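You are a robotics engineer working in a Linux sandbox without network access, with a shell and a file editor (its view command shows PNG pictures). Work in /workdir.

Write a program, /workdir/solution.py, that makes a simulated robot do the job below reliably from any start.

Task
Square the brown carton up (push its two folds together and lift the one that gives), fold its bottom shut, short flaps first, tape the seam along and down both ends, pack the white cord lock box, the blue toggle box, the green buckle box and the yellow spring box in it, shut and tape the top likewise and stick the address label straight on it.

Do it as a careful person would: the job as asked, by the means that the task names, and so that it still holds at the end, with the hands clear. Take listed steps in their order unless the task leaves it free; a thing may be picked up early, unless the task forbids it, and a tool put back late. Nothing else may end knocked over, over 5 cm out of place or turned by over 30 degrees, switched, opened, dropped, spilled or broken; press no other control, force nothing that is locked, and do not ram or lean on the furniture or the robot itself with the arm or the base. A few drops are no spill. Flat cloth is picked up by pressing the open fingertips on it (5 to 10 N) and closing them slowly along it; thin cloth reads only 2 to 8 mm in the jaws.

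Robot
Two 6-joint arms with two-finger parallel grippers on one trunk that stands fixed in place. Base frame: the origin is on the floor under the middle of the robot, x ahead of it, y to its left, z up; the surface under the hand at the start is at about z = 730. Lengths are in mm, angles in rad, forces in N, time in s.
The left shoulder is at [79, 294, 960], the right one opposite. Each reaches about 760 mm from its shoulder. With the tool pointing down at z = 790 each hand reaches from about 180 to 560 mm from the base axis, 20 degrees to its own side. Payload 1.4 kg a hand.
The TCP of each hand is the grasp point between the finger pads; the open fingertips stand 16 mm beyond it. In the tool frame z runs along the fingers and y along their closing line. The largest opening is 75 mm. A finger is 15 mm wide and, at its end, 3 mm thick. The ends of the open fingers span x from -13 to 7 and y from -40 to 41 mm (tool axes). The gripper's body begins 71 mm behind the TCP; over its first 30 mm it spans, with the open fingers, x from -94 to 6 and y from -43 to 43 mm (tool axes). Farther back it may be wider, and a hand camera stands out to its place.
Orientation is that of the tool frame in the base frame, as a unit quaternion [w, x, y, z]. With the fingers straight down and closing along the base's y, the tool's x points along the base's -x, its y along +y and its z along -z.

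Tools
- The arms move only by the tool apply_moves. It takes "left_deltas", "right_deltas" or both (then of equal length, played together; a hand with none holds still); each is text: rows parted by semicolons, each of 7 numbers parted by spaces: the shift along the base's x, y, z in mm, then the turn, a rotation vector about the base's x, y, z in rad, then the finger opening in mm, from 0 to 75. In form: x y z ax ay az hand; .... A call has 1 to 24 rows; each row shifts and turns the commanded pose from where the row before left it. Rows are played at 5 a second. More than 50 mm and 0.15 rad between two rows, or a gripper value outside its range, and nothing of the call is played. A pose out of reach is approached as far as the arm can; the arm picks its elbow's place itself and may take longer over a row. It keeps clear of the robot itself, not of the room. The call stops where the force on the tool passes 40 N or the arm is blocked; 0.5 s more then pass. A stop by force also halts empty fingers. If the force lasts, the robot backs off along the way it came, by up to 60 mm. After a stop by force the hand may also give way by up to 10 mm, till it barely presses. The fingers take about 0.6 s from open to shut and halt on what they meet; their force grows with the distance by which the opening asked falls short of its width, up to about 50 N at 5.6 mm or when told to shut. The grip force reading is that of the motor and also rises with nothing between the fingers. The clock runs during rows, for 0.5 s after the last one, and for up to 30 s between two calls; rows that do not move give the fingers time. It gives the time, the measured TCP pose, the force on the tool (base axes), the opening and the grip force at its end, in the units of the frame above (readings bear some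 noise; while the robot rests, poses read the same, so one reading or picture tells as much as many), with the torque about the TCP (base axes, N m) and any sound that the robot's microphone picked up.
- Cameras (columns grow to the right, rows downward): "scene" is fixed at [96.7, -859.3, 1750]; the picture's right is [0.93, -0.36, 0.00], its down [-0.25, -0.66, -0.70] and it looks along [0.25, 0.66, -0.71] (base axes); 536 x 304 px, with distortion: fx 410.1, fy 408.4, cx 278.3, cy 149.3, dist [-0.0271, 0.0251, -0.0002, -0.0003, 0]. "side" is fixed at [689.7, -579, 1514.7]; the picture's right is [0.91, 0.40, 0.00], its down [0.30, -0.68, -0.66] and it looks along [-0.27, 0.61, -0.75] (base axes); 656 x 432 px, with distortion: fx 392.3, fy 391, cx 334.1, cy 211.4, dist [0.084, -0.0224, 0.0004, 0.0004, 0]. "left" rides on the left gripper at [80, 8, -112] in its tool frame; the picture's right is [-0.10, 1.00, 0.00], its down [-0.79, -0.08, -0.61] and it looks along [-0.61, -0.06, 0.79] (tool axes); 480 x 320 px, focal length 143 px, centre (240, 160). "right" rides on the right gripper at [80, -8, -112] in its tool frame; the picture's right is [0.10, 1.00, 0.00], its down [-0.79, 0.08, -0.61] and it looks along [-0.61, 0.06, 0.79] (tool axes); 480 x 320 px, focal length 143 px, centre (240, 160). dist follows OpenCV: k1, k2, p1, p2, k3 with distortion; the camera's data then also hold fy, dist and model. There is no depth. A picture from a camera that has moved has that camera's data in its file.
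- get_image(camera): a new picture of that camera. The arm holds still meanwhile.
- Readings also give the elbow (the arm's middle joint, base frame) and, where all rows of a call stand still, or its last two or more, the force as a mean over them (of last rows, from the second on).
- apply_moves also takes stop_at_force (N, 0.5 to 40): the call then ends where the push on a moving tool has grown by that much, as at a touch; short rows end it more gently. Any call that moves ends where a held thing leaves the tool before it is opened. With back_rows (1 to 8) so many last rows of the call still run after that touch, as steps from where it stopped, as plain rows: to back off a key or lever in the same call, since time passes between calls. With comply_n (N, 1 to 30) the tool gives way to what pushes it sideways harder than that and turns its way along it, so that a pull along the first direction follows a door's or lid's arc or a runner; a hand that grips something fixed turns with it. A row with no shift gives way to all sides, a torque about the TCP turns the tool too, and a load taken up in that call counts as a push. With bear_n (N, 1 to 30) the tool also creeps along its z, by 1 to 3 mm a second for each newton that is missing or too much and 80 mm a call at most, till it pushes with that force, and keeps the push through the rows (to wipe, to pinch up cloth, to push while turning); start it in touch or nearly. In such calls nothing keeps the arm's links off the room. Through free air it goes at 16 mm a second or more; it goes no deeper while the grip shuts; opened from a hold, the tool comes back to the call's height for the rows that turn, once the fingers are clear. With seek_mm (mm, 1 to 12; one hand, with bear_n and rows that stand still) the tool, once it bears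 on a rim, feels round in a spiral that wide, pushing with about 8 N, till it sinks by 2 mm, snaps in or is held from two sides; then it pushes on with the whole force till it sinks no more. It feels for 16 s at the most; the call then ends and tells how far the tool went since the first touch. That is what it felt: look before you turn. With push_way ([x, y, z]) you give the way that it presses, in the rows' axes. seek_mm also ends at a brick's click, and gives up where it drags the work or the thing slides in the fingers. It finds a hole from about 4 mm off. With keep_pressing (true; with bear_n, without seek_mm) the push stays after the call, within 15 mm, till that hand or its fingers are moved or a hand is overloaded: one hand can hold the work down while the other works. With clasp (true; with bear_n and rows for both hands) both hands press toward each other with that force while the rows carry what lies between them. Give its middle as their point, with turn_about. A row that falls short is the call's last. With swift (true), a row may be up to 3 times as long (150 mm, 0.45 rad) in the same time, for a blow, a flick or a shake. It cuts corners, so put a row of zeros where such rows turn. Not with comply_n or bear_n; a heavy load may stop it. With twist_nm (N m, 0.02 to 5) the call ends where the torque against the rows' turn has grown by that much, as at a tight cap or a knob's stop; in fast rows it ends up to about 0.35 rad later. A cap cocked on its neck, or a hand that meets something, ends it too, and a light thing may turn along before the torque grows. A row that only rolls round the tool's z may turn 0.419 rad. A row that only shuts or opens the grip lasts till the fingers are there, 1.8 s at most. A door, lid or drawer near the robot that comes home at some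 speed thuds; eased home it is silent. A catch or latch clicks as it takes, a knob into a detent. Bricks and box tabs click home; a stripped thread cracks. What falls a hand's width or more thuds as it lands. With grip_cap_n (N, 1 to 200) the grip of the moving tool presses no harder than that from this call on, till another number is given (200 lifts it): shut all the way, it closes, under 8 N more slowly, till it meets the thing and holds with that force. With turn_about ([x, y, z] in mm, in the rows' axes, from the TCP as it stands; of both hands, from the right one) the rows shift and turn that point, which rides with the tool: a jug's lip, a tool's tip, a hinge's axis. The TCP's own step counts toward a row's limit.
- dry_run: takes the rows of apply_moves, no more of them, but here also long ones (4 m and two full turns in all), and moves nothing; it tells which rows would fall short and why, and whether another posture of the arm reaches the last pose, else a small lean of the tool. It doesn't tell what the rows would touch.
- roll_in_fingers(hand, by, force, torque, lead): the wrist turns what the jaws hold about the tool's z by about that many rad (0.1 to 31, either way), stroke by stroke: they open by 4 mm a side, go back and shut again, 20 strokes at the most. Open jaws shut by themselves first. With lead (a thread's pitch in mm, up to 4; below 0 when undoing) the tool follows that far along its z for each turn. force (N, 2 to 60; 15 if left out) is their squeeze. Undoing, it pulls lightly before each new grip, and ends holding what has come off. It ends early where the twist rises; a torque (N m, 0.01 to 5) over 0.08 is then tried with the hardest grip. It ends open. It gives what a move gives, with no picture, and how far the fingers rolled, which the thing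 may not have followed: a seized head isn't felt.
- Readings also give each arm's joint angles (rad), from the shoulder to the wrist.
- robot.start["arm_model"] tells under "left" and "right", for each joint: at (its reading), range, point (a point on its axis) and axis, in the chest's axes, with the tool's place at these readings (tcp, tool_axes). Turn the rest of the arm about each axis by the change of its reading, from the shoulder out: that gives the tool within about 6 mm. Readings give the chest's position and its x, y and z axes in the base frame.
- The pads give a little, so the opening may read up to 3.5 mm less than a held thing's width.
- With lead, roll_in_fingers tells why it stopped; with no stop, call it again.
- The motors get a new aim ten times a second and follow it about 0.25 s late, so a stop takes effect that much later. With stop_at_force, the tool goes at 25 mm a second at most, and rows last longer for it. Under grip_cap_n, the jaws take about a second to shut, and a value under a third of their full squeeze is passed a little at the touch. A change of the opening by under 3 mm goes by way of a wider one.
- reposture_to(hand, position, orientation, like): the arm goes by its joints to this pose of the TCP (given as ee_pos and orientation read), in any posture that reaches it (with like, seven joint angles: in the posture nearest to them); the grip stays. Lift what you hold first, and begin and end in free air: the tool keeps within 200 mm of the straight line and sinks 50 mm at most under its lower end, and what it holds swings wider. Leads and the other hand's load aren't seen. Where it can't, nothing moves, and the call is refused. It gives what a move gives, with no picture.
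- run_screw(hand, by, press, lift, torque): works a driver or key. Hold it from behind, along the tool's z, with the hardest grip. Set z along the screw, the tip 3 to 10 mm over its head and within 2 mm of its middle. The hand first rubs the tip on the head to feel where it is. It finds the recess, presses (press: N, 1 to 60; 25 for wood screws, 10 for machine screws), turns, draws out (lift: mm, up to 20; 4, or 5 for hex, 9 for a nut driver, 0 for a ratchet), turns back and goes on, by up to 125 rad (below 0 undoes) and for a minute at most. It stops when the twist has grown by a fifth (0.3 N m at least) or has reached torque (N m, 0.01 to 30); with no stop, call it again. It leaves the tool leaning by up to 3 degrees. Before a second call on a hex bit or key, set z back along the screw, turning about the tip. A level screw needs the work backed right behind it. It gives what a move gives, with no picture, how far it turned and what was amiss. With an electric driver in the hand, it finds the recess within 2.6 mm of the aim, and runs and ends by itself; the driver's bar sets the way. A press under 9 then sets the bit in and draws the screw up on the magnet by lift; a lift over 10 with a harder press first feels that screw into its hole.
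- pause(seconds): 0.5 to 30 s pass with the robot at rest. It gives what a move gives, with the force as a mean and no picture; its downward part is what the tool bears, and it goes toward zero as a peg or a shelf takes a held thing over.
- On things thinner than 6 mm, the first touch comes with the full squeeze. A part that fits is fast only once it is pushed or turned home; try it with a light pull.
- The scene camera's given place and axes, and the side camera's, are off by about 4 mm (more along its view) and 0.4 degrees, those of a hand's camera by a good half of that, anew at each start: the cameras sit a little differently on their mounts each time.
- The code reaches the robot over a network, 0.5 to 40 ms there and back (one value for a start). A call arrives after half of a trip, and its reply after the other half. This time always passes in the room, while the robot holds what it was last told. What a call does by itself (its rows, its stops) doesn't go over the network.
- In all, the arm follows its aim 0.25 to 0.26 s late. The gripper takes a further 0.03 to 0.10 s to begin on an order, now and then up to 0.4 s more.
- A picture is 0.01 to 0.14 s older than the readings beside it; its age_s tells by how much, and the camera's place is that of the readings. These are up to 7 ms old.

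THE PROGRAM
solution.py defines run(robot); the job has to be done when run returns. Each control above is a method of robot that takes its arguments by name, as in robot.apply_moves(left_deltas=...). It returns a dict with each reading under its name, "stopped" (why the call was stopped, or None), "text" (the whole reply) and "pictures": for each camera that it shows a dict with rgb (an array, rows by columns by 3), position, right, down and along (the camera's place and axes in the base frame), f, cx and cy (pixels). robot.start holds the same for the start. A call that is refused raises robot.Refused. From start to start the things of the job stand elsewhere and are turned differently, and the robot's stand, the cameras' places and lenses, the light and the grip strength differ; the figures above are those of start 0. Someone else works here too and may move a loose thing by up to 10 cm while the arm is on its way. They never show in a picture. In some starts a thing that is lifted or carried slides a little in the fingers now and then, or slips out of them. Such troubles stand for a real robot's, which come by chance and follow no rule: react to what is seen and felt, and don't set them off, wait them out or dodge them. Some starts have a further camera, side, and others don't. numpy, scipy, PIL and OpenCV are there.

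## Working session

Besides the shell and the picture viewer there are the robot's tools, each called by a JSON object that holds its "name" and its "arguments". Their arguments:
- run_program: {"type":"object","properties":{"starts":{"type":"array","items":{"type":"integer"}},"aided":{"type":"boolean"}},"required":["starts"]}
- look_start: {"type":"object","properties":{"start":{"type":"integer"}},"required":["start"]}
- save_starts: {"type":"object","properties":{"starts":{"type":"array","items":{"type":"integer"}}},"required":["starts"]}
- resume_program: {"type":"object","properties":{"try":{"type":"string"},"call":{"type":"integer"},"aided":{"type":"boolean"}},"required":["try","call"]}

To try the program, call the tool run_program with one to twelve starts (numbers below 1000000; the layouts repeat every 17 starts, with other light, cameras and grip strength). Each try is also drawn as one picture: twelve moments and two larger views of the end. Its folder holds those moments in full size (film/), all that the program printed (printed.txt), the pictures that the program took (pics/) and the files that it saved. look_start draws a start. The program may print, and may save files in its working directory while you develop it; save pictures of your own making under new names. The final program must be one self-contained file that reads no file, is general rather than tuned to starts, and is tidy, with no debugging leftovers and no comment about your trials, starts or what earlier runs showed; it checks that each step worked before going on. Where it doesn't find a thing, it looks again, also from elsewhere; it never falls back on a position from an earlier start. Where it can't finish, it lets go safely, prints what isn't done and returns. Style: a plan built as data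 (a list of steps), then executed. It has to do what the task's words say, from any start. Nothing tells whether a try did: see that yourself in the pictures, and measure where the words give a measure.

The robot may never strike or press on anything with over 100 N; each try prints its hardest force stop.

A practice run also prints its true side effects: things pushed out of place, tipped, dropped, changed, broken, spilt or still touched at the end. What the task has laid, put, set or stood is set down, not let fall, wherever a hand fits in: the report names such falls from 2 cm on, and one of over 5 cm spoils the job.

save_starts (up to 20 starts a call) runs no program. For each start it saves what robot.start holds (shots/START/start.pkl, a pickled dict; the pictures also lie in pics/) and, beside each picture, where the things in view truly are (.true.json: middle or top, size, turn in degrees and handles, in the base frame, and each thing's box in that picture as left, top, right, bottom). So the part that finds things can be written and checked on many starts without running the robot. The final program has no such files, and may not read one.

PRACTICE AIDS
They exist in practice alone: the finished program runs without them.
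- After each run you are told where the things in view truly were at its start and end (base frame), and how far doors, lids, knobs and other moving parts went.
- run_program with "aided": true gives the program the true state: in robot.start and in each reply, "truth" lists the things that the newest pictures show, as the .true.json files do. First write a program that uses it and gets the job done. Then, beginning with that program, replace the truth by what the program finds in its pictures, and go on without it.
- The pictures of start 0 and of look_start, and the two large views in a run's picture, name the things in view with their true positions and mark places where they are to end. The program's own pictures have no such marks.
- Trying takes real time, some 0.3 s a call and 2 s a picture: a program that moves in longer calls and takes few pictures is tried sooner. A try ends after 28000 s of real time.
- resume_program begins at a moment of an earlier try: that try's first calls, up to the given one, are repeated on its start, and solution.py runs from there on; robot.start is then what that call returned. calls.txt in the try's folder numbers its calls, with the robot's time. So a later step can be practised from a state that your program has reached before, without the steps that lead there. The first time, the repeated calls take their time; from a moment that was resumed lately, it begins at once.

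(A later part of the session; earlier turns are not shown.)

```bash
cd /workdir && cat src/f_holds.py
```

```text
# ---------------------------------------------------------------------------
# Choosing hand poses. Nothing moves here, so work places can be tried out in thought.
# ---------------------------------------------------------------------------

Choice = collections.namedtuple("Choice", "merit poses hand gap")

AT_TIP = shift(3, 0, -TIP)                  # puts the middle of the fingertips at a frame's origin
OWN_END = {"left": 0, "right": 2}           # the short side of the carton that a hand works at
SHORT_FOLD = (-20, 0, 30, 60, 95, 125, 145, 160)
ON_STACK = 95                               # a short flap lies on the boxes
LONG_FOLD = (-14, 0, 15, 30, 45, 60, 75, 90)
SHORT_PUSH, LONG_PUSH, HOLD_PUSH = 4.5, 8, 19    # to fold a flap, and to hold flaps down
AMPLE = 18                                  # merit that needs no bettering
ROLL_DOWN = 0.25                            # the share of a tumble that is made on the table
BRINK = 12                                  # things are kept this far from the table's edge
TAPING_GRIP = shift(-54, -17, -4) @ pointing(0, 0, 180)
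HOVER = shift(z=-60)                        # from a grip back to where the hand waits
BOX_GAP, GUN_GAP, LABEL_GAP = 60, 60, 40    # openings beside these things

# Angle of the short walls and push between the folds, as the flat carton opens.
OPENING = ((0, 7), (6, 10), (6, 16), (7, 22), (9, 26), (13, 26), (19, 20), (30, 11), (45, 7), (60, 5), (74, 4))
STOP_GAP = 7                                # the left fingers stand this far from their fold
OVERBEND = (100, 115, 128, 140)

# Along the seam and layer of each box. They are stacked under the right short flap, which
# can then be held down on them, and leave the left one room to be creased right in.
SLOTS = ((-50, 0), (15, 0), (-58, 1), (2, 1))
LABEL_ASIDE = 32                            # from the seam to the label's middle

# The roller's way: along the seam, above the top, and how far the gun's head swings back.
REACH = END + ROLLER_RADIUS
STROKE = {"over": (-REACH - 25, 25, -3), "before": (-REACH - 20, -52, -3),
          "start": (-REACH, -52, -3), "rise": (-REACH, -8, 0),
          "on": (-HALF_LENGTH + 8, ROLLER_RADIUS, 0), "tacked": (-35, ROLLER_RADIUS, 0),
          "off": (HALF_LENGTH - 12, ROLLER_RADIUS, -10), "cut": (REACH + 1, -6, -24)}


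def touching(poses, normal):
    """Poses whose fingertips' middle is on a surface, moved so that they just touch it."""
    corners = (TIP_CORNERS - TIP_CORNERS.mean(0)) @ np.swapaxes(poses[..., :3, :3], -1, -2)
    return moved(poses, -(corners * normal[..., None, :]).sum(-1).min(-1)[..., None] * normal)


def first_touch(poses, plate, height):
    """The point of the shut fingers that lies deepest in a plate, which faces x and ends at some z."""
    points = carry(inv(plate) @ poses, SHUT_FINGERS)
    deepest = np.where(points[..., 2] < height, points[..., 0], np.inf).argmin(-1)
    return np.take_along_axis(points, deepest[..., None, None], -2)[..., 0, :]


def long_push(carton, side, slope, size):
    return -size * carton.flap(side, np.clip(slope, 25, 90))[:3, 0]


def gun_on(carton, along, above, swing):
    """Pose of the gun with its roller at a place of the stroke."""
    return (carton.pose @ shift(along, 0, TOP + above) @ turn("y", 90 + swing) @ turn("x", -90)
            @ shift(*-ROLLER))


def roller_push(carton, place):
    """The force that makes the tape stick at a place of the stroke."""
    return 5 * carton.pose[:3, 0] * (place in ("start", "rise")) - 6.5 * Z * (place in ("on", "tacked", "off"))


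def tumble_between(carton, goal):
    """The quarter turn about its length, if any, that takes a carton to a goal."""
    return wrap(90 * round(azimuth(carton.pose[2, 1:3]) / 90 - azimuth(goal.pose[2, 1:3]) / 90))


def carton_way(carton, goal):
    """The carton at moments of its way to a goal. From a tumble it lands on an edge and rolls down."""
    tumble, goal = tumble_between(carton, goal), rested(goal)
    landing = goal.at(goal.pose @ turn("x", -ROLL_DOWN * tumble))
    edge = landing.points()[:, 2].argmin()
    landing = rested(landing.at(moved(landing.pose, goal.points()[edge] - landing.points()[edge])))
    aloft = (1 - ROLL_DOWN) * tumble
    way = [carton.at(blend(carton.pose, landing.pose @ turn("x", -aloft), share) @ turn("x", share * aloft))
           for share in np.linspace(0, 1, 5)]
    return [carton] + [rested(moment, 16 if tumble else 5) for moment in way] + [landing, goal]


def clasped_walls(hand, way):
    """The wall that faces a hand, at each moment of the carton's way.

    The frame is at the point from which the carton hangs as it is to land. It lies a little to one side,
    so that the squeeze keeps the carton from going back toward flat.
    """
    side = max(range(4), key=lambda side: -SIGN[hand] * way[3].wall(side)[1, 0])
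    pivot = point_of(inv(way[-1].wall(side)), *way[-1].balance_point() + 14 * Z)
    aside = np.clip(0.4 * way[0].skew + (5 if way[0].ends[0] == "bottom" else -5), -15, 15) * cos(180 * side)
    return np.array([moment.wall(side) for moment in way]) @ shift(0, *np.clip(pivot[1:], -24, 24) + (aside, 0))


def sliding_way(thing, goal):
    return [thing.at(blend(thing.pose, goal.pose, share)) for share in np.linspace(0, 1, 4)]


def bed_of(carton):
    """Frame on the table under the left fold of the lying carton, x along it."""
    return spot(*point_of(carton.wall(3), y=HALF_LENGTH)[:2], TABLE, yaw_of(carton.pose))


def right_fold(angle):
    """The fold that gives, in the frame of bed_of."""
    radius = 2 * HALF_WIDTH + 5 * sin(angle)
    return shift(-2 * HALF_LENGTH - CARD * sin(angle) - radius * cos(angle), 0, radius * sin(angle) + CARD)


def box_grips(offsets, leans, tilts):
    """Tool poses in a box's frame, across its width, and how awkward each is."""
    end, offset, lean, tilt = combinations((0, 180), offsets, leans, tilts)
    grips = (turn("z", end) @ shift(offset, 0, 2 - abs(tilt) / 3) @ turn("x", tilt) @ pointing(180, lean)
             @ shift(z=abs(lean) / 5) @ AT_TIP)
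    return grips, abs(lean) / 6 + abs(tilt)


def lifting_grips(name, thing):
    """Tool poses in the frame of a box or the gun, from the side that is up, and how awkward each is."""
    face = FACES[(thing.pose @ FACES)[:, 2, 2].argmax()]
    if name == "gun":
        along, end, lean = combinations((-54, -62, -70), (0, 180), range(-10, 41, 10))
        return (shift(along, -17) @ face @ shift(z=-4 * abs(face[2, 2])) @ pointing(0, lean, end),
                abs(lean) / 3 - along / 3)
    offsets, tilts = ((0,), (0,)) if thing.askew() else ((0, 15), range(-16, 17, 8))
    grips, cost = box_grips(offsets, range(-20, 51, 10), tilts)
    return face @ shift(z=abs(face[:3, 2]) @ BOX_HALF - BOX_HALF[2]) @ grips, cost


def righting(thing, way):
    """A thing after at most a quarter turn toward upright, and how it leans, and how high, when let go for that."""
    tilt, axis = tilt_of(thing.pose), unit(np.cross(Z, thing.pose[2, :3]))
    if tilt > 135:
        return thing.at(thing.pose @ turn("x", 90 * way)), turn("x", -18 * way), 18
    whole, lean = (twist(np.r_[0, 0, 0, np.radians(angle) * axis]) for angle in (tilt, -35 * (tilt > 45)))
    return thing.at(thing.pose @ whole), lean, 9 * (tilt > 45)


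class Planner(Mover):
    def choose(self, hand, poses, gap, cost=0, **conditions):
        merit = self.merit(hand, poses, gap, **conditions)
        best = np.argmax(merit - cost - 50 * (merit <= 0) + self.whim * self.random.random(len(merit)))
        return Choice(merit[best], poses[best], hand, gap)

    def on_carton(self, hand, poses, gap, cost, states, **conditions):
        """The best of poses that touch the carton, which is in given states meanwhile."""
        return self.choose(hand, poses, gap, cost, near=[[state] for state in states],
                           skip=("carton",), **conditions)

    def pick_poses(self, hand, name, grips, gap, cost=0, places=None):
        """A hand over and at a thing, with the same grip at each of some places."""
        places = places or [self.things[name]]
        poses = [place.pose @ grips @ back for place in places for back in (HOVER, np.eye(4))]
        return self.choose(hand, np.stack(poses, 1), gap, cost, skip=(name, "table"),
                           near=[[self.things["table"], place.solid()] for place in places for _ in range(2)], margin=5)

    def drag_poses(self, hand, name, way, at, directions=range(-90, 91, 15), rolls=(0, 90, -90), gap=0, **conditions):
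        """The fingertips at a point of a thing, all along its way over the table."""
        direction, lean, roll = combinations(directions, (10, 25, 35, 45, 55), rolls)
        tips = np.array([point_of(moment.pose, *at) for moment in way])
        tips = np.vstack([tips[0] + 45 * Z, tips, tips[-1] + 45 * Z])
        poses = touching(shift(*tips.T) @ pointing(direction, lean, roll)[:, None] @ AT_TIP, Z)
        return self.choose(hand, poses, gap, lean / 4, skip=(name, "table"), margin=3,
                           near=[[moment, self.things["table"]] for moment in way[:1] + way], **conditions)

    def sliding_poses(self, way):
        """Both hands on the flat carton, as far apart as they can well be."""
        beside = None
        for hand in HANDS:
            options = []
            for along, across in ((130, 0), (130, 80), (130, -80), (60, 90), (60, -90)):
                options.append(self.drag_poses(hand, "carton", way, (-SIGN[hand] * along, 2 * CARD, across), beside=beside))
                if options[-1].merit > AMPLE / 2:
                    break
            choice = max(options, key=operator.attrgetter("merit"))
            yield choice
            beside = self.sweep(hand, choice.poses, 0).reshape(len(choice.poses), -1, 4)

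    def at_folds(self, hand, carton, angles, tools, gap, above=0, slants=turn("x", vec(0, -10, -20, -30))):
        """Tool poses given in the frame of bed_of, with the first of some slants that does well."""
        carton = carton.at(carton.pose @ shift(STOP_GAP))
        poses = np.stack([bed_of(carton) @ shift(*origin(place)) @ slants @ tool for place, tool in tools], 1)
        lowest = carry(poses, TIP_CORNERS)[..., 2].min(-1)
        poses = moved(poses, np.maximum(TABLE + above - lowest, 0)[..., None] * Z)
        return self.choose(hand, poses, gap, 7 * np.arange(len(slants)), skip=("carton", "table"),
                           near=[[carton.opened(max(angle, 2)), self.things["table"]] for angle in angles])

    def stop_poses(self, carton, angles):
        """The left fingers over and on the table beside the left fold, as the walls rise.

        The flat carton gives most easily if just a corner of them meets it, level with the crease.
        """
        stations = [(45, angles[0])] + [(0, angle) for angle in angles]
        corner = {} if angles[0] else {"slants": turn("z", vec(22, 35, 48))}
        tools = [(shift(6 if corner else 2.5, 0, z), pointing(0, -max(32, angle - 52), 90) @ AT_TIP)
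                 for z, angle in stations]
        return self.at_folds("left", carton, [angle for _, angle in stations], tools, 0, **corner)

    def lift_poses(self, carton):
        """The shut right fingers over, before and against the right fold, as it rises.

        They lean over the carton: it opens only if they bear on the upper edge of the fold.
        """
        angles = [angle for angle, _ in OPENING]
        tools = [(right_fold(angle), pointing(0, -10 - angle / 18, 90)
                  @ shift(0, -3, np.interp(angle, (0, 10, 60), (0, 5, 20))) @ AT_TIP) for angle in angles]
        before = [(moved(tools[0][0], (-22, 0, z)), tools[0][1]) for z in (45, 0)]
        return self.at_folds("right", carton, [0, 0] + angles, before + tools, 0, above=1)

    def hook_poses(self, carton, angles):
        """The open right fingers over, before and astride the right fold."""
        def hook(depth):
            return pointing(0, 22, 90) @ shift(0, OPEN / 2, depth) @ AT_TIP

        tools = ([(moved(right_fold(angles[0]), (-30, 0, z)), hook(20)) for z in (45, 0)]
                 + [(right_fold(angle), hook(22)) for angle in angles]
                 + [(right_fold(angle), hook(28)) for angle in OVERBEND])
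        return self.at_folds("right", carton, [angles[0]] * 2 + [*angles, *OVERBEND], tools, OPEN)

    def squaring_poses(self, carton):
        yield self.lift_poses(carton)
        yield self.stop_poses(carton, (0, OPENING[-1][0]))
        yield self.stop_poses(carton, (22, OVERBEND[0]))
        yield self.hook_poses(carton, (22, 60))

    def packing_poses(self, carton, number, name=None, box=None):
        """The left hand over and at a box, if one is given, and on its way down into the carton."""
        along, layer = SLOTS[number]
        grips, cost = box_grips((14, 26), (0, 8, 16), (0,))
        k, tilt, pitch, across = combinations(range(len(grips)), (0, 6, 12), (10, 25), (0, 10))
        grips, cost = grips[k.astype(int)], cost[k.astype(int)] + tilt / 4 + across / 10
        height = -SHORT_HINGE + CARD / 2 + (2 * layer + 1) * BOX_HALF[2]
        drop = np.maximum(4 + BOX_HALF[1] * sin(tilt), 0 if layer else 11)
        slot = carton.pose @ shift(along, across, height + drop) @ turn("z", 90)
        rise = LONG_HINGE + FLAP + 45 - height
        poses = [moved(slot, share * rise * Z) @ turn("x", tilt) @ turn("y", share ** 2 * pitch) @ grips
                 for share in (1, 0.7, 0.35, 0)]
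        poses = [pose @ inv(grips) @ turn("z", 180 * (grips[:, 0, 0] < 0)) @ grips for pose in poses]
        near = [[carton]] * len(poses)
        if box:
            poses = [box.pose @ grips @ HOVER, box.pose @ grips] + poses
            near = [[self.things["table"], carton]] * 2 + near
        return self.choose("left", np.stack(poses, 1), BOX_GAP + 4, cost, near=near, margin=3,
                           skip=("carton", "table", name))

    def label_poses(self, carton, skip=()):
        """One hand at the feeder and on the carton with the label, the other pressing it on, and its place there."""
        label, options = self.things["label"], []
        veer, first, lean, roll, facing, side = combinations(range(-30, 31, 15), (44, 52, 60, 68), (62, 68), (90, -90),
                                                             (0, 180), (1, -1))
        taking, laying = (shift(-LABEL_THIRD - 1) @ pointing(veer, angle, roll) @ AT_TIP for angle in (first, lean))
        goals = carton.pose @ shift(0, side * LABEL_ASIDE, TOP + 3) @ turn("z", facing)
        poses = np.stack([label.pose @ shift(x, 0, z) @ taking for x, z in ((-45, 14), (0, 0), (-25, 55))]
                         + [goals @ shift(x, 0, z) @ laying for x, z in ((20, 85), (0, 0), (-55, 12))], 1)
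        for hand in HANDS:
            hold = self.choose(hand, poses, 12, abs(veer) / 2 + (68 - lean) / 2 + 68 - first - side - roll / 90,
                               near=[[self.things["feeder"]]] * 3 + [[carton]] * 3,
                               skip=("carton", "label", "feeder", *skip))
            goal = inv(carton.pose) @ goals[(poses == hold.poses).all((1, 2, 3)).argmax()]
            options.append((hold, hold if hold.merit < -6 else self.press_poses(
                OTHER[hand], carton, [origin(goal)[:2]], repeats=goal[0, 0] * vec(LABEL_THIRD, 5),
                beside=self.sweep(hand, hold.poses[4:], 12)), goal))
        return max(options, key=lambda option: min(option[0].merit, option[1].merit))

    def labelling_poses(self, carton):
        return self.label_poses(carton, ("gun",))[:2] if "label" in self.things else ()

    def clasp_poses(self, hand, way):
        """Shut fingers against a wall: before, all along the carton's way, and after.

        The carton can swivel on the fingertips, so they need to follow only a share of its turn.
        """
        tumble, walls = tumble_between(way[0], way[-1]), clasped_walls(hand, way) @ shift(CARD / 2)
        phase, slant, side, behind = combinations(range(0, 360, 10 if tumble else 20), (20, 29, 38, 50), (-1, 1),
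                                                  (0,) if tumble else (0, 0.35, 0.7))
        rolled = SIGN[hand] * ROLL_DOWN * tumble * np.eye(len(way))[-1]
        swivel = -behind[:, None] * wrap(yaw_of(walls) - yaw_of(walls[3]))
        grips = turn("y", -90) @ turn("z", phase) @ turn("x", side * slant) @ AT_TIP
        poses = touching(walls @ turn("x", rolled) @ turn("z", swivel) @ grips[:, None], walls[:, :3, 0])
        before, after = (moved(poses[:, [k]], 22 * walls[k, :3, 0]) for k in (0, -1))
        return self.on_carton(hand, np.concatenate([before, poses, after], 1), 0,
                              abs(slant - 38) / 4 + 6 * behind, way[:1] + way + way[-1:])

    def straddle_poses(self, carton, **conditions):
        """Open left fingers above and on the two long flaps, ahead of the gun."""
        lean, swing, roll, along = combinations(range(10, 61, 10), range(-45, 46, 9), (0, 180), (45, 70))
        poses = touching(carton.pose @ shift(along, 0, TOP) @ pointing(180 + swing, lean, roll) @ AT_TIP, Z)
        return self.on_carton("left", np.stack([moved(poses, 70 * Z), poses], 1), OPEN,
                              abs(swing) / 3 + abs(lean - 35) / 10 + along / 8,
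                              [carton.shut()] * 2, pushes=np.outer((0, -HOLD_PUSH), Z), **conditions)

    def stroke_poses(self, carton, gun):
        """The right hand's poses along the stroke, for a gun held as given."""
        poses = np.array([gun_on(carton, *place) for place in STROKE.values()]) @ inv(gun.pose)
        pushes = np.array([roller_push(carton, place) for place in STROKE])
        return self.on_carton("right", poses[None], 22, 0, [carton.shut()] * len(poses), held=gun,
                              pushes=pushes, at=point_of(gun.pose, *ROLLER))

    def sweep(self, hand, poses, gap, held=None):
        """All the balls of an arm at some poses."""
        arm = self.arms[hand]
        return arm.balls(arm.solve(poses)[0], gap, held).reshape(-1, 4)

    def taping_poses(self, carton, gun=make_gun().at(inv(TAPING_GRIP))):
        """The stroke, and the hold on both flaps while it starts."""
        stroke = self.stroke_poses(carton, gun)
        yield stroke
        yield self.straddle_poses(carton, beside=self.sweep("right", stroke.poses[[2, 5]], 22, gun) + vec(0, 0, 0, 20))

    def push_poses(self, hand, carton, side):
        """Fingers that push a long flap shut from outside.

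        Best they lean over its edge: then they bear down from the start and do not tip the carton.
        """
        direction, lean, roll = combinations(range(0, 360, 20), (15, 25, 35, 45, 55), range(0, 360, 30))
        flaps = np.array([carton.flap(side, angle) @ shift(CARD / 2) for angle in LONG_FOLD])
        points = origin(flaps @ shift(z=np.interp(LONG_FOLD, (15, 60), (60, 54))))
        tips = touching(shift(*points.T) @ pointing(direction, lean, roll)[:, None] @ AT_TIP, flaps[:, :3, 0])
        touch = first_touch(tips, flaps, FLAP)
        poses = moved(tips, -touch[..., :1] * flaps[:, :3, 0] - touch[:, 1:2, 1:2] / 2 * flaps[0, :3, 1])
        cost = self.awkwardness(hand, carton, direction) + abs(touch[:, 1, 0] + 12) / 1.2
        pushes = np.array([long_push(carton, side, angle + 12, (LONG_PUSH + 4) * (angle >= 0)) for angle in LONG_FOLD])
        return self.on_carton(hand, poses, 0, cost,
                              [carton.folded({side: max(angle, 0)}) for angle in LONG_FOLD], pushes=pushes)

    def backing_poses(self, hand, carton, side, **conditions):
        """A fingertip before and against a long wall, just under its crease."""
        direction, lean, roll = combinations(range(0, 360, 20), (15, 25, 35, 45, 55), range(0, 360, 30))
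        wall = carton.wall(side) @ shift(CARD / 2, 0, LONG_HINGE - 14)
        tips = shift(*origin(wall)) @ pointing(direction, lean, roll) @ AT_TIP
        offsets = vec(20, 0)[:, None] * X - first_touch(tips, wall, 14)[:, None] * vec(1, 1, 0)
        poses = moved(tips[:, None], offsets @ wall[:3, :3].T)
        return self.on_carton(hand, poses, 0, self.awkwardness(hand, carton, direction),
                              [carton.folding(4 - side)] * 2, pushes=np.outer((0, -LONG_PUSH), wall[:3, 0]), **conditions)

    def awkwardness(self, hand, carton, direction):
        """A cost for a hand that does not come from its own end of the carton."""
        return abs(wrap(direction + 180 - yaw_of(carton.wall(OWN_END[hand])))) / 15

    def short_flap_poses(self, hand, carton, most=180):
        """A fingertip that folds a short flap in, with the palm between the long flaps."""
        side, angles = OWN_END[hand], np.minimum(SHORT_FOLD, most)
        first, aside, roll = combinations((25, 35, 45), (-12, -6, 0, 6, 12), (90, -90))
        poses = []
        for angle in angles:
            lean = first * np.interp(angle, (0, 95, 150), (1, 0.55, 0.04))
            tool = carton.wall(side) @ turn("x", aside) @ pointing(180, lean, roll)
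            across = carton.wall(side)[:3, 1]
            centring = np.clip(-(tool[:, :3, :3] @ vec(-40, 0, -85)) @ across, -42, 42)
            tool[:, :3, 3] = point_of(carton.flap(side, angle), 4, 0, 55) + centring[:, None] * across
            poses.append(tool @ AT_TIP)
        states = [carton.folded({side: max(angle, 0) if angle < 130 else np.nan}) for angle in angles]
        return self.on_carton(hand, np.stack(poses, 1), 0, abs(aside) / 3 + (45 - first) / 5, states)

    def press_poses(self, hand, carton, places, height=TOP, repeats=(0,), **conditions):
        """A fingertip above and on the top, at one of some places (along, across), repeated at steps along the seam.

        The pads have to touch: the edges of the fingers are slippery.
        """
        *angles, k = combinations(range(0, 360, 30), (10, 25, 40, 52), range(0, 360, 30), range(len(places)))
        on_pads = abs(pointing(*angles)[:, 2, 0]) < 0.45
        tools, k = pointing(*angles)[on_pads] @ AT_TIP, k[on_pads]
        along, across = np.array(places, float)[k.astype(int)].T
        poses = [touching(carton.pose @ shift(along + step, across, height) @ tools, Z) for step in repeats]
        return self.on_carton(hand, np.stack([moved(poses[0], 50 * Z), *poses], 1), 0, k, [carton] * (1 + len(poses)),
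                              pushes=np.outer([0] + [-15] * len(poses), Z), **conditions)

    def long_flap_poses(self, carton, side, packed=False):
        """The hand that pushes a long flap shut, its poses, and those of the other hand.

        The other hand backs the opposite wall or, on the boxes, holds the short flap down.
        """
        carton, options = carton.folded(dict.fromkeys(SHORT_SIDES, 90)), []
        for hand in ("left",) if packed else ("right", "left")[::int(sin(90 * side))]:
            push = self.push_poses(hand, carton, side)
            beside = self.sweep(hand, push.poses[[1, -1]], 0)
            if packed:
                hold = self.press_poses("right", carton.folded({2: ON_STACK}).folding(side),
                                        [(-62, -across * sin(90 * side)) for across in (26, 38)],
                                        SHORT_HINGE - 8, beside=beside)
            else:
                hold = self.backing_poses(OTHER[hand], carton, 4 - side, beside=beside)
            options.append((hand, push, hold))
            if min(push.merit, hold.merit) > AMPLE:
                break
        return max(options, key=lambda option: min(option[1].merit, option[2].merit))

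    def folding_poses(self, carton, packed):
        """All that it still takes to shut the upper flaps."""
        if carton.flaps[0, SHORT_SIDES].min() < FOLDED:
            carton = carton.folded(dict.fromkeys(range(4), 0))
            yield self.short_flap_poses("left", carton)
            yield self.short_flap_poses("right", carton, ON_STACK if packed else 180)
        if carton.flaps[0, FAR] < FOLDED:
            yield from self.long_flap_poses(carton, FAR, packed)[1:]
        if carton.flaps[0, NEAR] < FOLDED:
            yield from self.long_flap_poses(carton.folded({FAR: 53}), NEAR)[1:]

    def filling_poses(self, carton):
        """All that packing the carton and shutting it on the boxes takes."""
        for number in range(len(BOXES) - 1):
            yield self.packing_poses(carton, number)
        yield from self.folding_poses(carton, True)

    def turning_poses(self, carton, motion):
        """A clasp that gives the carton a turn in its own frame."""
        for hand in HANDS:
            yield self.clasp_poses(hand, carton_way(carton, carton.at(carton.pose @ motion)))

    def footing(self, thing, skip, room=0):
        """What a thing on the table has to spare (mm) from the edge and, beyond some room, from the others."""
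        inside = (TABLE_HALF - abs(carry(inv(self.things["table"].pose), thing.feet())[:, :2])).min()
        return min(inside - BRINK, block_distance(thing.points(), self.obstacles(skip + ("table",))).min() - 8 - room)

    def best_place(self, places, needs, least=0):
        """The first of some places where all needs are amply met, or else the best."""
        best, most = None, least
        for count, place in enumerate(itertools.islice(places, 60 if least else 500)):
            merit = np.inf
            for choice in needs(place):
                merit = min(merit, choice.merit)
                if merit <= most:
                    break
            if merit > most:
                best, most = place, merit
            if best and most > AMPLE * (1 - count / 70):
                break
        return best

    def free_places(self, name, thing, ideal, yaws, spread=(180, 270), room=0):
        """A thing at free places of the table, those near an ideal (x, y, yaw) first."""
        level = inv(spot(*origin(thing.pose)[:2], 0, yaw_of(thing.pose))) @ rested(thing).pose
        x, y, yaw = combinations(range(-spread[0], spread[0] + 1, 30), range(-spread[1], spread[1] + 1, 45), yaws)
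        poses = (spot(ideal[0] + x, ideal[1] + y, 0, yaw) @ level)[
            np.argsort(norm(np.c_[x, 0.6 * y, 3 * (yaw - ideal[2])], axis=1))]
        on_table = (abs(origin(inv(self.things["table"].pose) @ poses)[:, :2]) < TABLE_HALF).all(1)
        for place in map(thing.at, poses[on_table & (block_distance(origin(poses), self.obstacles((name, "table"))) > 40)]):
            if self.footing(place, (name,), room) > 0:
                yield place
```

```bash
cd /workdir && cat tools/fake.py; cat tools/why.py; ls shots/15/pics; sed -n '/^class Carton/,/^class Box/p' src/c_things.py
```

```text
"""dry test of the job's logic with an ideal robot and ideal sight: fake.py layouts..."""
import sys; sys.path[:0]=['/workdir','/workdir/tools']
import dev; from dev import *
from lay import start,truth
from sv import true,load,ST
def send(m,commands,**o):
    for h,rows in commands.items():
        a=m.arms[h]; a.command=rows[-1][0]; a.reading=a.settings(a.aim)[0]; g=rows[-1].gap
        m.reply[h+'_finger_gap']=g or getattr(m,'width',30)*(not m.reply[h+'_finger_gap']<15)
    m.sounds=["rip"]*2; m.rows=getattr(m,'rows',0)+len(rows)+2.5
GUNS={3:(480,-380,0),8:(420,-380,0),11:(470,-340,0),14:(570,-340,0),16:(470,-370,0),15:(150,-560,-45)}
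def layout(i):
    f='/tmp/lay%d.pk'%i
    if not os.path.exists(f):
        if i in ST: m,V=load(i); m.take_stock(V[:10]); m.take_stock(V)
        else:
            class R: start=start(i)
            m=Watcher(R); V=m.first_look(); m.take_stock(V)
        G=true(i); G.setdefault('gun',GUNS.get(i))
        for n,t in SMALL_THINGS.items():
            if n not in m.things: print('guess',i,n); g=G[n]; m.record(n,t.at(spot(g[0],g[1],t.pose[2,3],g[2] if n in('gun','label') else wrap(g[2],180))))
        pickle.dump({n:t.pose for n,t in m.things.items()},open(f,'wb'))
    return pickle.load(open(f,'rb'))
P=lambda t:'%d,%d/%d'%(*origin(t.pose)[:2],yaw_of(t.pose))
class Fake(Job):
    send=send; track=lambda *a:Sighting(None,0,0,9); anchor=wait=peek=see_held=has_moved=views_of=lambda *a:0; tape_shows=lambda m:True
    def see(m,n): return m.things[n]
    confirm=see
    def survey(m):
        K={**SMALL_THINGS,'carton':make_flat_carton(),'table':make_table(),'stand':make_stand()}
        for n,p in m.lay.items():
            if n in K: m.record(n,K[n].at(p))
    def put(m,h,pose):
        t=m.arms[h].held
        if pose is not t.rest: print(' %s>%s'%(t.name[:3],P(t.at(pose))),end='')
        super().put(h,pose)
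    def pick(m,n,c): m.width=HANDLING[n].sizes[abs(c.poses[1][:3,1]@m.things[n].pose[:3,:3]).argmax()]; super().pick(n,c)
    def drag(m,n,way,c): print(' drag-%s>%s'%(n[:3],P(way[-1])),end=''); super().drag(n,way,c)
    def clasp(m,n,way,c): print(' >%s'%P(way[-1]),end=''); super().clasp(n,way,c)
    def reach(m,*c):
        if min(x.merit for x in c)<3: print(' (merit %.0f)'%min(x.merit for x in c),end='')
        super().reach(*c)
def make(i):
    class R: start=start(i); Refused=ZeroDivisionError
    m=Fake(R); m.lay=layout(i); return m
if __name__=='__main__':
    S.TRIES=2
    for i in map(int,sys.argv[1:]):
        m=make(i); t0=time.time(); print('LAYOUT',i,end=':')
        for k in range(len(PLAN)):
            t1=time.time(); print('' if k%5 else ' [%d]'%k,end=''); r=m.robot; m.robot=None; m.views={}; pickle.dump(m,open('/tmp/f%d_%d.pk'%(i,k),'wb')); m.robot=r
            if not perform(m,PLAN[k]): print('FAILED',k); break
            if time.time()-t1>10: print(' {%d: %.0fs}'%(k,time.time()-t1),end='')
        print(' cpu %.0f sim %.0f'%(time.time()-t0,getattr(m,'rows',0)/5),flush=True)
import sys; sys.path[:0]=['/workdir','/workdir/tools']
from fs import *
bp=Fake.best_place
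def best(m,places,needs,least=0):
    t=time.time(); r=bp(m,places,needs,least); print('\n  search',sys._getframe(1).f_code.co_name,len(m.ignored),least,r and (P(r),[round(c.merit) for c in needs(r)]),'%.0fs'%(time.time()-t),end=''); return r
Fake.best_place=best
a=list(map(int,sys.argv[1].split(':')))
if len(a)==3: m=state(*a)
else:
    m=pickle.load(open('/tmp/f%d_%d.pk'%tuple(a),'rb'))
    class R: Refused=ZeroDivisionError
    m.robot=R
S.TRIES=1; perform(m,PLAN[a[-1]])
000_left.json
000_left.png
000_left.true.json
000_right.json
000_right.png
000_right.true.json
000_scene.json
000_scene.png
000_scene.true.json
000_side.json
000_side.png
000_side.true.json
class Carton(Thing):
    """x runs along the seam and z along the creases between the walls.

    skew is 0 when it is square and -90 when it lies flat. flaps[0] are the four
    flaps at the +z end and flaps[1] the others, each 0 when straight and 90 when shut.
    ends names these two ends, and taped tells down which walls their tape runs.
    middle is that of its contents.
    """

    def __init__(self, pose, skew):
        super().__init__(pose, [], weight=CARTON_WEIGHT)
        self.skew, self.flaps, self.ends = skew, np.zeros((2, 4)), ("top", "bottom")
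        self.taped = np.zeros((2, 4), bool)

    def wall(self, side):
        """Frame in the middle of a wall, x pointing outward."""
        facing, lean = self.pose @ turn("z", 180 * (side // 2)), turn("z", -self.skew)
        if side in SHORT_SIDES:
            return facing @ shift(HALF_LENGTH) @ lean @ shift(CARD / 2)
        return facing @ shift(*point_of(lean, y=HALF_WIDTH)) @ turn("z", 90) @ shift(CARD / 2)

    def flap(self, side, angle, end=0):
        """Frame in the middle of a flap's crease: z along the flap, x out of its outer face."""
        height = SHORT_HINGE if side in SHORT_SIDES else LONG_HINGE
        return self.wall(side) @ turn("x", 180 * end) @ shift(z=height) @ turn("y", -angle)

    def blocks(self):
        plates = []
        for side in range(4):
            short = side in SHORT_SIDES
            wide, high = (HALF_WIDTH, SHORT_HINGE) if short else (HALF_LENGTH, LONG_HINGE)
            plates.append((self.wall(side), vec(CARD / 2, wide, high)))
            for end in np.flatnonzero(~np.isnan(self.flaps[:, side])):
                plates.append((self.flap(side, self.flaps[end, side], end) @ shift(z=FLAP / 2),
                               vec(CARD / 2, wide - (3.5 if short else 2), FLAP / 2)))
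        return plates

    def looks(self):
        return [(CARTON_COLOURS, self.blocks())]

    def marks(self):
        corners = np.transpose(combinations((0,), (-0.9, 0.9), (-0.8, 0.8)))
        return [(CARTON_COLOURS, np.vstack([carry(pose, corners * half) for pose, half in self.blocks()]))]

    def lies(self):
        return abs(self.pose[2, 2]) < 0.5

    def balance_point(self):
        poses, halves = map(np.array, zip(*self.blocks()))
        own, contents = np.average(origin(poses), 0, halves.prod(1)), point_of(self.pose, *self.middle)
        return contents + (own - contents) * CARTON_WEIGHT / self.weight

    def feet(self):
        feet = super().feet()
        if self.lies():
            return np.vstack([(feet + feet.mean(0)) / 2, point_of(self.wall(3), y=HALF_LENGTH + 10)])
        return 0.8 * feet + 0.2 * feet.mean(0)

    def upper_end(self):
        return None if self.lies() else self.ends[0]

    def spread(self):
        skew, flap = (0, 0) if self.skew < -87 else (15, 3) if self.lies() else (3, 10)
        return np.r_[super().spread(), skew, flap * (self.flaps[0] < 85)]

    def varied(self, values):
        twin = super().varied(values).folded(dict(enumerate(self.flaps[0] + values[7:])))
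        skew = self.skew + values[6]
        return twin.opened(skew + 90) if self.lies() else twin.at(twin.pose, skew=skew)

    def variants(self):
        if self.lies():
            return [self.opened(angle) for angle in (2, 22, 45, 70, 90, 110) if self.flaps.max() < FOLDED]
        groups = [(NEAR,), (FAR,), LONG_SIDES] + [(side,) for side in SHORT_SIDES if self.flaps[0, FAR] < FOLDED]
        return [self.folded(dict.fromkeys(sides, angle)) for sides in groups for angle in (0, 26, 53, 90)
                if abs(angle - self.flaps[0, sides]).min() > 15 and not self.taped[0].any()]

    def attitudes(self):
        return [rested(self.at(self.pose @ turn("x", tumble))).tidied() for tumble in (-90, 90) if self.skew > -30]

    def settled(self):
        face = FACES[(FACES[:, 2, :3] @ self.pose[2, :3]).argmax()]
        return rested(self.at(spot(*origin(self.pose), yaw_of(self.pose @ inv(face))) @ face, shaken=False))

    def folded(self, changes):
        """A copy with some of the upper flaps at other angles, or left out (nan)."""
        flaps = self.flaps.copy()
        for side, angle in changes.items():
            flaps[0, side] = angle
        return self.at(self.pose, flaps=flaps)

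    def folding(self, side):
        """The carton with all the space that a flap sweeps as it is shut, and a little more."""
        own = self.at(np.eye(4))
        swept = [block((-10, -HALF_LENGTH - 4, 0), (10, HALF_LENGTH + 4, FLAP + 6), own.flap(side, angle))
                 for angle in (20, 40, 60, 80)]
        return Thing(self.pose, own.blocks() + swept)

    def shut(self):
        return self.folded(dict.fromkeys(range(4), 90))

    def opened(self, angle):
        """A copy, lying on wall 3 as this one does, with the short walls raised to an angle."""
        twin = self.at(self.pose, skew=angle - 90)
        return twin.at(self.wall(3) @ inv(twin.wall(3)) @ twin.pose)

    def tidied(self):
        """The same carton, described so that z does not point down nor x to the right."""
        if self.pose[2, 2] < -0.5:
            flipped = np.ix_((1, 0), (0, 3, 2, 1))
            return self.at(self.pose @ turn("x", 180), skew=-self.skew, ends=self.ends[::-1],
                           flaps=self.flaps[flipped], taped=self.taped[flipped]).tidied()
        if self.pose[2, 2] > 0.5 and self.pose[1, 0] < 0:
            return self.at(self.pose @ turn("z", 180), middle=self.middle * vec(-1, -1, 1),
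                           flaps=np.roll(self.flaps, 2, 1), taped=np.roll(self.taped, 2, 1))
        return self


def rested(thing, above=0):
    """The thing lowered or raised till it stands on the table."""
    lowest = min(origin(pose)[2] - abs(pose[2, :3]) @ half for pose, half in thing.blocks())
    return thing.at(moved(thing.pose, (TABLE + above - lowest) * Z))


def levelled(thing, **changes):
    """The thing as it would lie upright on the table, under where it is."""
    return rested(thing.at(spot(*origin(thing.pose), yaw_of(thing.pose)), **changes))


class Box(Thing):
```

```bash
cd /workdir && python - <<'E'
from PIL import Image
import glob
ims=[]
for s in (15,2):
    for c in ('scene','side'):
        f=glob.glob(f'shots/{s}/pics/*{c}.png')+glob.glob(f'shots/{s+17}/pics/*{c}.png')
        if f: ims.append(Image.open(f[0]).convert('RGB').resize((800,500)))
W=Image.new('RGB',(1600,1000))
for i,m in enumerate(ims): W.paste(m,((i%2)*800,(i//2)*500))
W.save('v/m.png'); print(len(ims))
E
```

```text
4
```

View /workdir/v/m.png

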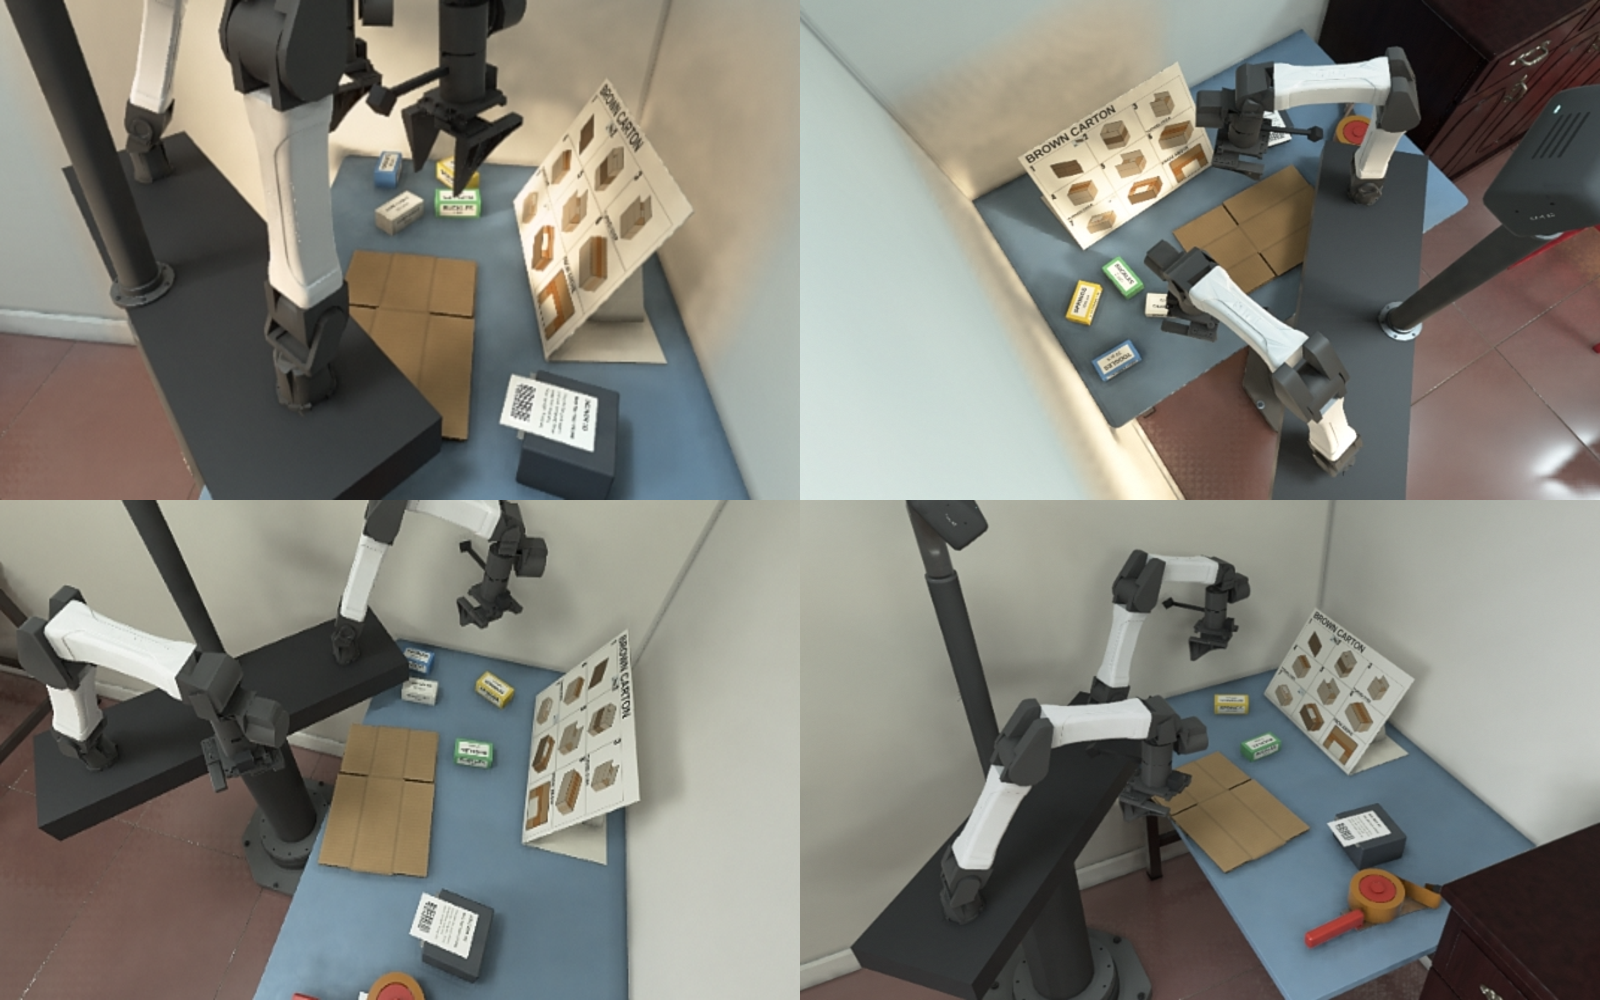

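```bash
cd /workdir && cat src/d_motion.py; cat /tmp/dry1.txt
```

```text
# ---------------------------------------------------------------------------
# Moving the arms
# ---------------------------------------------------------------------------

FAST, STEADY, SLOW = 38, 16, 8              # mm a row
ROOM = 22                                   # clearance on the way
LEVERS = vec(400, 400, 350, 260, 220, 160)  # mm a radian, to weigh the joints


class Mover:
    """The robot together with what it knows of the things around it."""

    def __init__(self, robot):
        self.robot, self.things = robot, {}
        self.arms = {hand: Arm(hand) for hand in HANDS}
        self.ignored = ()                   # things that planning takes as cleared away
        self.unknown = []                   # cuboids in which things may stand that are not yet found
        self.slipped = None                 # the hand from which a thing has just slipped
        self.sounds = []                    # what was heard in each call
        self.whim = 0                       # how far choices of poses may stray from the best
        self.random = np.random.default_rng(0)
        self.note(robot.start)
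        for hand in HANDS:
            self.restart(hand)

    def note(self, reply):
        self.reply = {key: value for key, value in reply.items() if key != "pictures"}
        self.sounds.append(reply["text"].partition("heard:")[2].partition("\n")[0])
        for hand, arm in self.arms.items():
            arm.reading = np.delete(np.array(reply[hand + "_joint angles"], float), 2)

    def opening(self, hand):
        return float(self.reply[hand + "_finger_gap"])

    def read_pose(self, hand):
        pose = shift(*self.reply[hand + "_ee_pos"])
        pose[:3, :3] = Rotation.from_quat(np.roll(self.reply[hand + "_orientation"], -1)).as_matrix()
        return pose

    def restart(self, hand):
        """Go on from where the arm has come to rest."""
        arm = self.arms[hand]
        arm.command, arm.sure, arm.lead = self.read_pose(hand), False, np.zeros(6)
        arm.aim = Aim(None, arm.aim.gap)
        arm.aim = Aim(arm.pose(), arm.aim.gap)

    def anchor(self, hand):
        """Make the robot's commanded pose equal to the one kept here."""
        arm = self.arms[hand]
        quaternion = np.roll(Rotation.from_matrix(arm.command[:3, :3]).as_quat(), 1)
        try:
            self.note(self.robot.reposture_to(hand=hand, position=origin(arm.command).tolist(),
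                                              orientation=quaternion.tolist(),
                                              like=list(self.reply[hand + "_joint angles"])))
            arm.sure = not self.reply["stopped"]
        except self.robot.Refused:
            arm.sure = False

    def wait(self, seconds):
        self.note(self.robot.pause(seconds=seconds))

    def rows_to(self, orders):
        """The rows that take the hands to their orders, each with one text for each hand."""
        changes = []
        for hand, order in orders.items():
            before, self.arms[hand].command = self.arms[hand].command, order.pose
            changes.append(np.r_[origin(order.pose - before), rotation_vector(order.pose @ inv(before)), order.gap])
        parts = int(max(max(norm(c[:3]) / 49, norm(c[3:6]) / 0.148) for c in changes)) + 1
        return [[" ".join(f"{v:.6f}" for v in (*c[:6] / parts, c[6])) for c in changes]] * parts

    def send(self, orders, **options):
        """Play lists of orders, one list for each hand that moves."""
        steps, rows = [dict(zip(orders, step)) for step in zip(*orders.values())], []
        for step in steps:
            rows += self.rows_to(step)
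            if len(rows) > 20 or step is steps[-1]:
                if not all(np.allclose(order.pose, order.rest) for order in step.values()):
                    rows += self.rows_to({hand: order._replace(pose=order.rest) for hand, order in step.items()})
                self.play(dict(zip(orders, zip(*rows))), options)
                rows = []

    def play(self, rows, options):
        """One call. A hand that pushes on nothing may end a little short."""
        self.note(self.robot.apply_moves(**{hand + "_deltas": "; ".join(rows[hand]) for hand in rows}, **options))
        trouble = self.reply["stopped"] and Trouble(f"the arm stopped ({self.reply['stopped']})")
        for hand in rows:
            arm = self.arms[hand]
            if f"({hand} hand): the held thing left" in self.reply["text"]:
                self.slipped = hand
            if "out of reach" in self.reply["text"]:
                if arm.aim.force.any() or apart(arm.command, self.read_pose(hand))[0] > 25:
                    trouble = trouble or NoWay(f"the {hand} arm falls short")
                arm.command, arm.sure = self.read_pose(hand), False
        if trouble:
            for hand in rows:
                self.restart(hand)
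            raise trouble

    def move(self, paths, speed=STEADY, dwell=0, **options):
        """Move the hands in step along straight lines through their lists of aims."""
        orders = {hand: [] for hand in paths}
        for k in range(max(map(len, paths.values()))):
            goals = {hand: self.bearable(hand, aims[min(k, len(aims) - 1)]) for hand, aims in paths.items()}
            rows = max(self.rows_needed(hand, goal, speed) for hand, goal in goals.items())
            for hand, goal in goals.items():
                arm = self.arms[hand]
                start, before = arm.aim, arm.settings(arm.aim)[0]
                for share in np.arange(1, rows + 1) / rows:
                    aim = Aim(blend(start.pose, goal.pose, share), goal.gap,
                              (1 - share) * start.force + share * goal.force, goal.at if goal.force.any() else start.at)
                    reading = arm.settings(aim)[0]
                    arm.lead, before = np.clip(arm.lead + 2 * (reading - before), -DRAG, DRAG), reading
                    orders[hand].append(arm.order(aim))
                arm.aim = goal
        self.send({hand: rows + rows[-1:] * dwell for hand, rows in orders.items()}, **options)

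    def bearable(self, hand, aim):
        """The aim, with no harder a push than the empty hand can give."""
        arm = self.arms[hand]
        return aim if arm.held else aim._replace(force=aim.force * min(arm.strength(aim), 1))

    def rows_needed(self, hand, goal, speed):
        start = self.arms[hand].aim
        distance, angle = apart(start.pose, goal.pose)
        return int(max(distance / speed, angle / (2 + speed / 7), norm(goal.force - start.force) / 2.5)) + 1

    def lag(self, hand):
        """From the working point of a hand to where it is meant to be."""
        arm = self.arms[hand]
        return point_of(arm.aim.pose, *arm.aim.at) - point_of(arm.pose(), *arm.aim.at)

    def settle(self, hand, tolerance=1.0):
        """Trim away what friction has left of the way to the aim. Only in free air."""
        arm = self.arms[hand]
        wanted = arm.settings(arm.aim)[0]
        for _ in range(3):
            if norm(self.lag(hand)) < tolerance:
                return
            miss = wanted - arm.reading
            back = (miss * arm.lead < 0) & (abs(miss) * LEVERS > tolerance / 2)
            arm.lead = np.where(back, 0.7 * DRAG * np.sign(miss), arm.lead + miss)
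            self.send({hand: [arm.order(arm.aim)] * 2})

    def steer(self, hand, aims, trim=np.zeros(3)):
        """Move a hand that bears on a surface, and keep it on its course. Gives the last trim."""
        for aim in aims:
            self.move({hand: [aim._replace(pose=moved(aim.pose, trim))]}, 6, dwell=1)
            miss, normal = self.lag(hand) - trim, unit(aim.force)
            if norm(miss) > 25:
                raise Trouble(f"the {hand} hand has left its course")
            trim = trim + 0.7 * (miss - normal * (miss @ normal))
            self.peek("steer")
        return trim

    def grip(self, hand, gap, **options):
        self.move({hand: [self.arms[hand].aim._replace(gap=gap)]}, dwell=4 if gap else 8, **options)

    def nudge(self, offsets, speed=STEADY):
        """Shift the hands, leaving off any push."""
        self.move({hand: [Aim(moved(self.arms[hand].aim.pose, offset), self.arms[hand].aim.gap)]
                   for hand, offset in offsets.items()}, speed)

    # -- Keeping clear -------------------------------------------------------

    def obstacles(self, skip=()):
        return ROBOT_BODY + self.unknown + [b for name, thing in self.things.items()
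                                            if name not in skip + self.ignored for b in thing.blocks()]

    def standing_balls(self, hand):
        arm = self.arms[hand]
        return arm.balls(arm.angles(), self.opening(hand), arm.held)

    def route(self, hand, start, goal, gap):
        """Joint angles from start to goal that keep clear of everything (a lazy road map)."""
        arm, blocks, other = self.arms[hand], self.obstacles(), self.standing_balls(OTHER[hand])

        def room(q):
            balls = arm.balls(q, gap, arm.held)
            to_other = norm(balls[..., None, :3] - other[:, :3], axis=-1) - other[:, 3]
            return balls[..., :3], np.minimum(block_distance(balls[..., :3], blocks),
                                              to_other.min(-1)) - balls[..., 3]

        ends = [room(start), room(goal)]

        def free(q):
            centres, clearance = room(q)
            need = ROOM
            for end_centres, end_clearance in ends:
                need = np.minimum(need, end_clearance - 2 + 0.12 * norm(centres - end_centres, axis=-1))
            return (clearance >= need).all(-1) & (abs(arm.solve(arm.tool(q))[0] - q) < 0.01).all(-1)

        def line(a, b):
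            return np.linspace(a, b, int(norm((b - a) * LEVERS) / 15) + 2)

        if free(line(start, goal)).all():
            return [start, goal]
        for count in (120, 400):
            nodes = self.stepping_stones(hand, start, goal, count)
            nodes = np.vstack([start, goal, nodes[free(nodes)]])
            cost = norm((nodes[:, None] - nodes) * LEVERS, axis=-1)
            cost = cost * (1 + cost / 1000) + 30
            proven = set()
            for _ in range(2 * count):
                before = csgraph.dijkstra(cost, indices=1, return_predecessors=True)[1]
                if before[0] < 0:
                    break
                path = [0]
                while path[-1] != 1:
                    path.append(before[path[-1]])
                for a, b in zip(path, path[1:]):
                    if (a, b) in proven or free(line(nodes[a], nodes[b])).all():
                        proven.add((a, b))
                    else:
                        cost[a, b] = cost[b, a] = 0
                if proven.issuperset(zip(path, path[1:])):
                    return list(nodes[path])
        raise NoWay(f"no free way for the {hand} arm")

    def stepping_stones(self, hand, start, goal, count):
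        """Postures near the two ends and above the way between them."""
        arm = self.arms[hand]
        share = np.clip(self.random.uniform(-0.5, 1.5, (count, 1)), 0, 1)
        size = self.random.uniform(0.1, 1, (count, 1))
        q = start + share * (goal - start) + 0.35 * size ** 2 * self.random.normal(size=(count, 6))
        poses = arm.tool(q) @ shift(z=-self.random.uniform(0, 80, count) * size[:, 0])
        offsets = size * (self.random.normal(size=(count, 3)) * 90 * size + 200 * Z)
        q, spare = arm.solve(moved(poses, offsets))
        return np.clip(q, JOINT_LOW + 0.1, JOINT_HIGH - 0.1)[(spare > -0.6) & (q[:, 2] > 0.7)]

    def travel(self, hand, pose, gap=None):
        """Bring a hand to a pose in free air, round whatever is in the way."""
        arm = self.arms[hand]
        gap = arm.aim.gap if gap is None else gap
        goal, spare = arm.solve(pose)
        if spare < 0:
            raise NoWay(f"the {hand} arm does not reach")
        narrow = min(gap, arm.aim.gap)
        corners = self.route(hand, arm.solve(arm.aim.pose)[0], goal, self.opening(hand) if arm.held else narrow)
        stride = 22 if arm.held else 34
        path = [corners[0]] * 2 * (narrow < arm.aim.gap)
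        for a, b in zip(corners, corners[1:]):
            path += list(np.linspace(a, b, int(norm((b - a) * LEVERS) / stride) + 2)[1:])
        self.move({hand: [Aim(p, narrow) for p in arm.tool(np.array(path))] + [Aim(pose, gap)]}, 50,
                  dwell=2 * (narrow < gap))
        if not arm.sure:
            self.anchor(hand)

    def merit(self, hand, poses, gap, near=(), skip=(), held=None, beside=None, margin=0,
              pushes=None, at=TIP * Z):
        """How well tool poses (candidates, moments) can be taken up, in mm of room to spare.

        near: for each moment, the things that the fingertips work on; the rest of the hand
        only has to miss those, by the margin. beside: balls of the other arm. pushes: for each
        moment, the force to exert at a point of the tool. Above 0 a candidate will do.
        """
        arm = self.arms[hand].holding(held)
        q, spare = arm.solve(poses)
        score = np.minimum(120 * (spare.min(-1) - 0.04), 30)
        fit = (score > 0) & (abs(np.diff(q, axis=1)) < 2).all((1, 2))
        score[~fit] -= 100
        if not fit.any():
            return score
        balls = arm.balls(q[fit], gap, held)[..., 1:, :]
        room = (block_distance(balls[..., :3], self.obstacles(skip)) - balls[..., 3]).min((1, 2)) - 4
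        if beside is not None:
            room = np.minimum(room, ball_distance(balls, beside).min(-1) - 2)
        body = balls[..., :BODY_BALLS - 1, :]
        for k, things in enumerate(near):
            blocks = [b for thing in things for b in thing.blocks()]
            gaps = block_distance(body[:, k, :, :3], blocks) - body[:, k, :, 3]
            room = np.minimum(room, np.interp(gaps.min(-1) - margin, (-12, -2, 6), (-80, 19, 30)))
        score[fit] = np.minimum(score[fit], room)
        fit = score > -20
        if pushes is not None and fit.any():
            score[fit] = np.minimum(score[fit], pushing_merit(arm, Aim(poses[fit], gap, pushes, at), beside))
        return score


def pushing_merit(arm, aims, beside):
    """Whether an arm is strong enough, and the robot will accept the commands that lie beyond its poses."""
    balls = arm.balls(arm.settings(aims)[1], aims.gap)[..., len(LINK_BALLS[1]):, :]
    room = (block_distance(balls[..., :3], ROBOT_BODY) - balls[..., 3]).min((1, 2))
    if beside is not None:
        room = np.minimum(room, ball_distance(balls, beside).min(-1) - 12)
    return np.minimum(np.interp(arm.strength(aims).min(-1), (0, 0.45, 1, 1.3), (-15, 0, 19, 30)),
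                      np.interp(room, (-40, 0, 12), (-30, 8, 30)))
```

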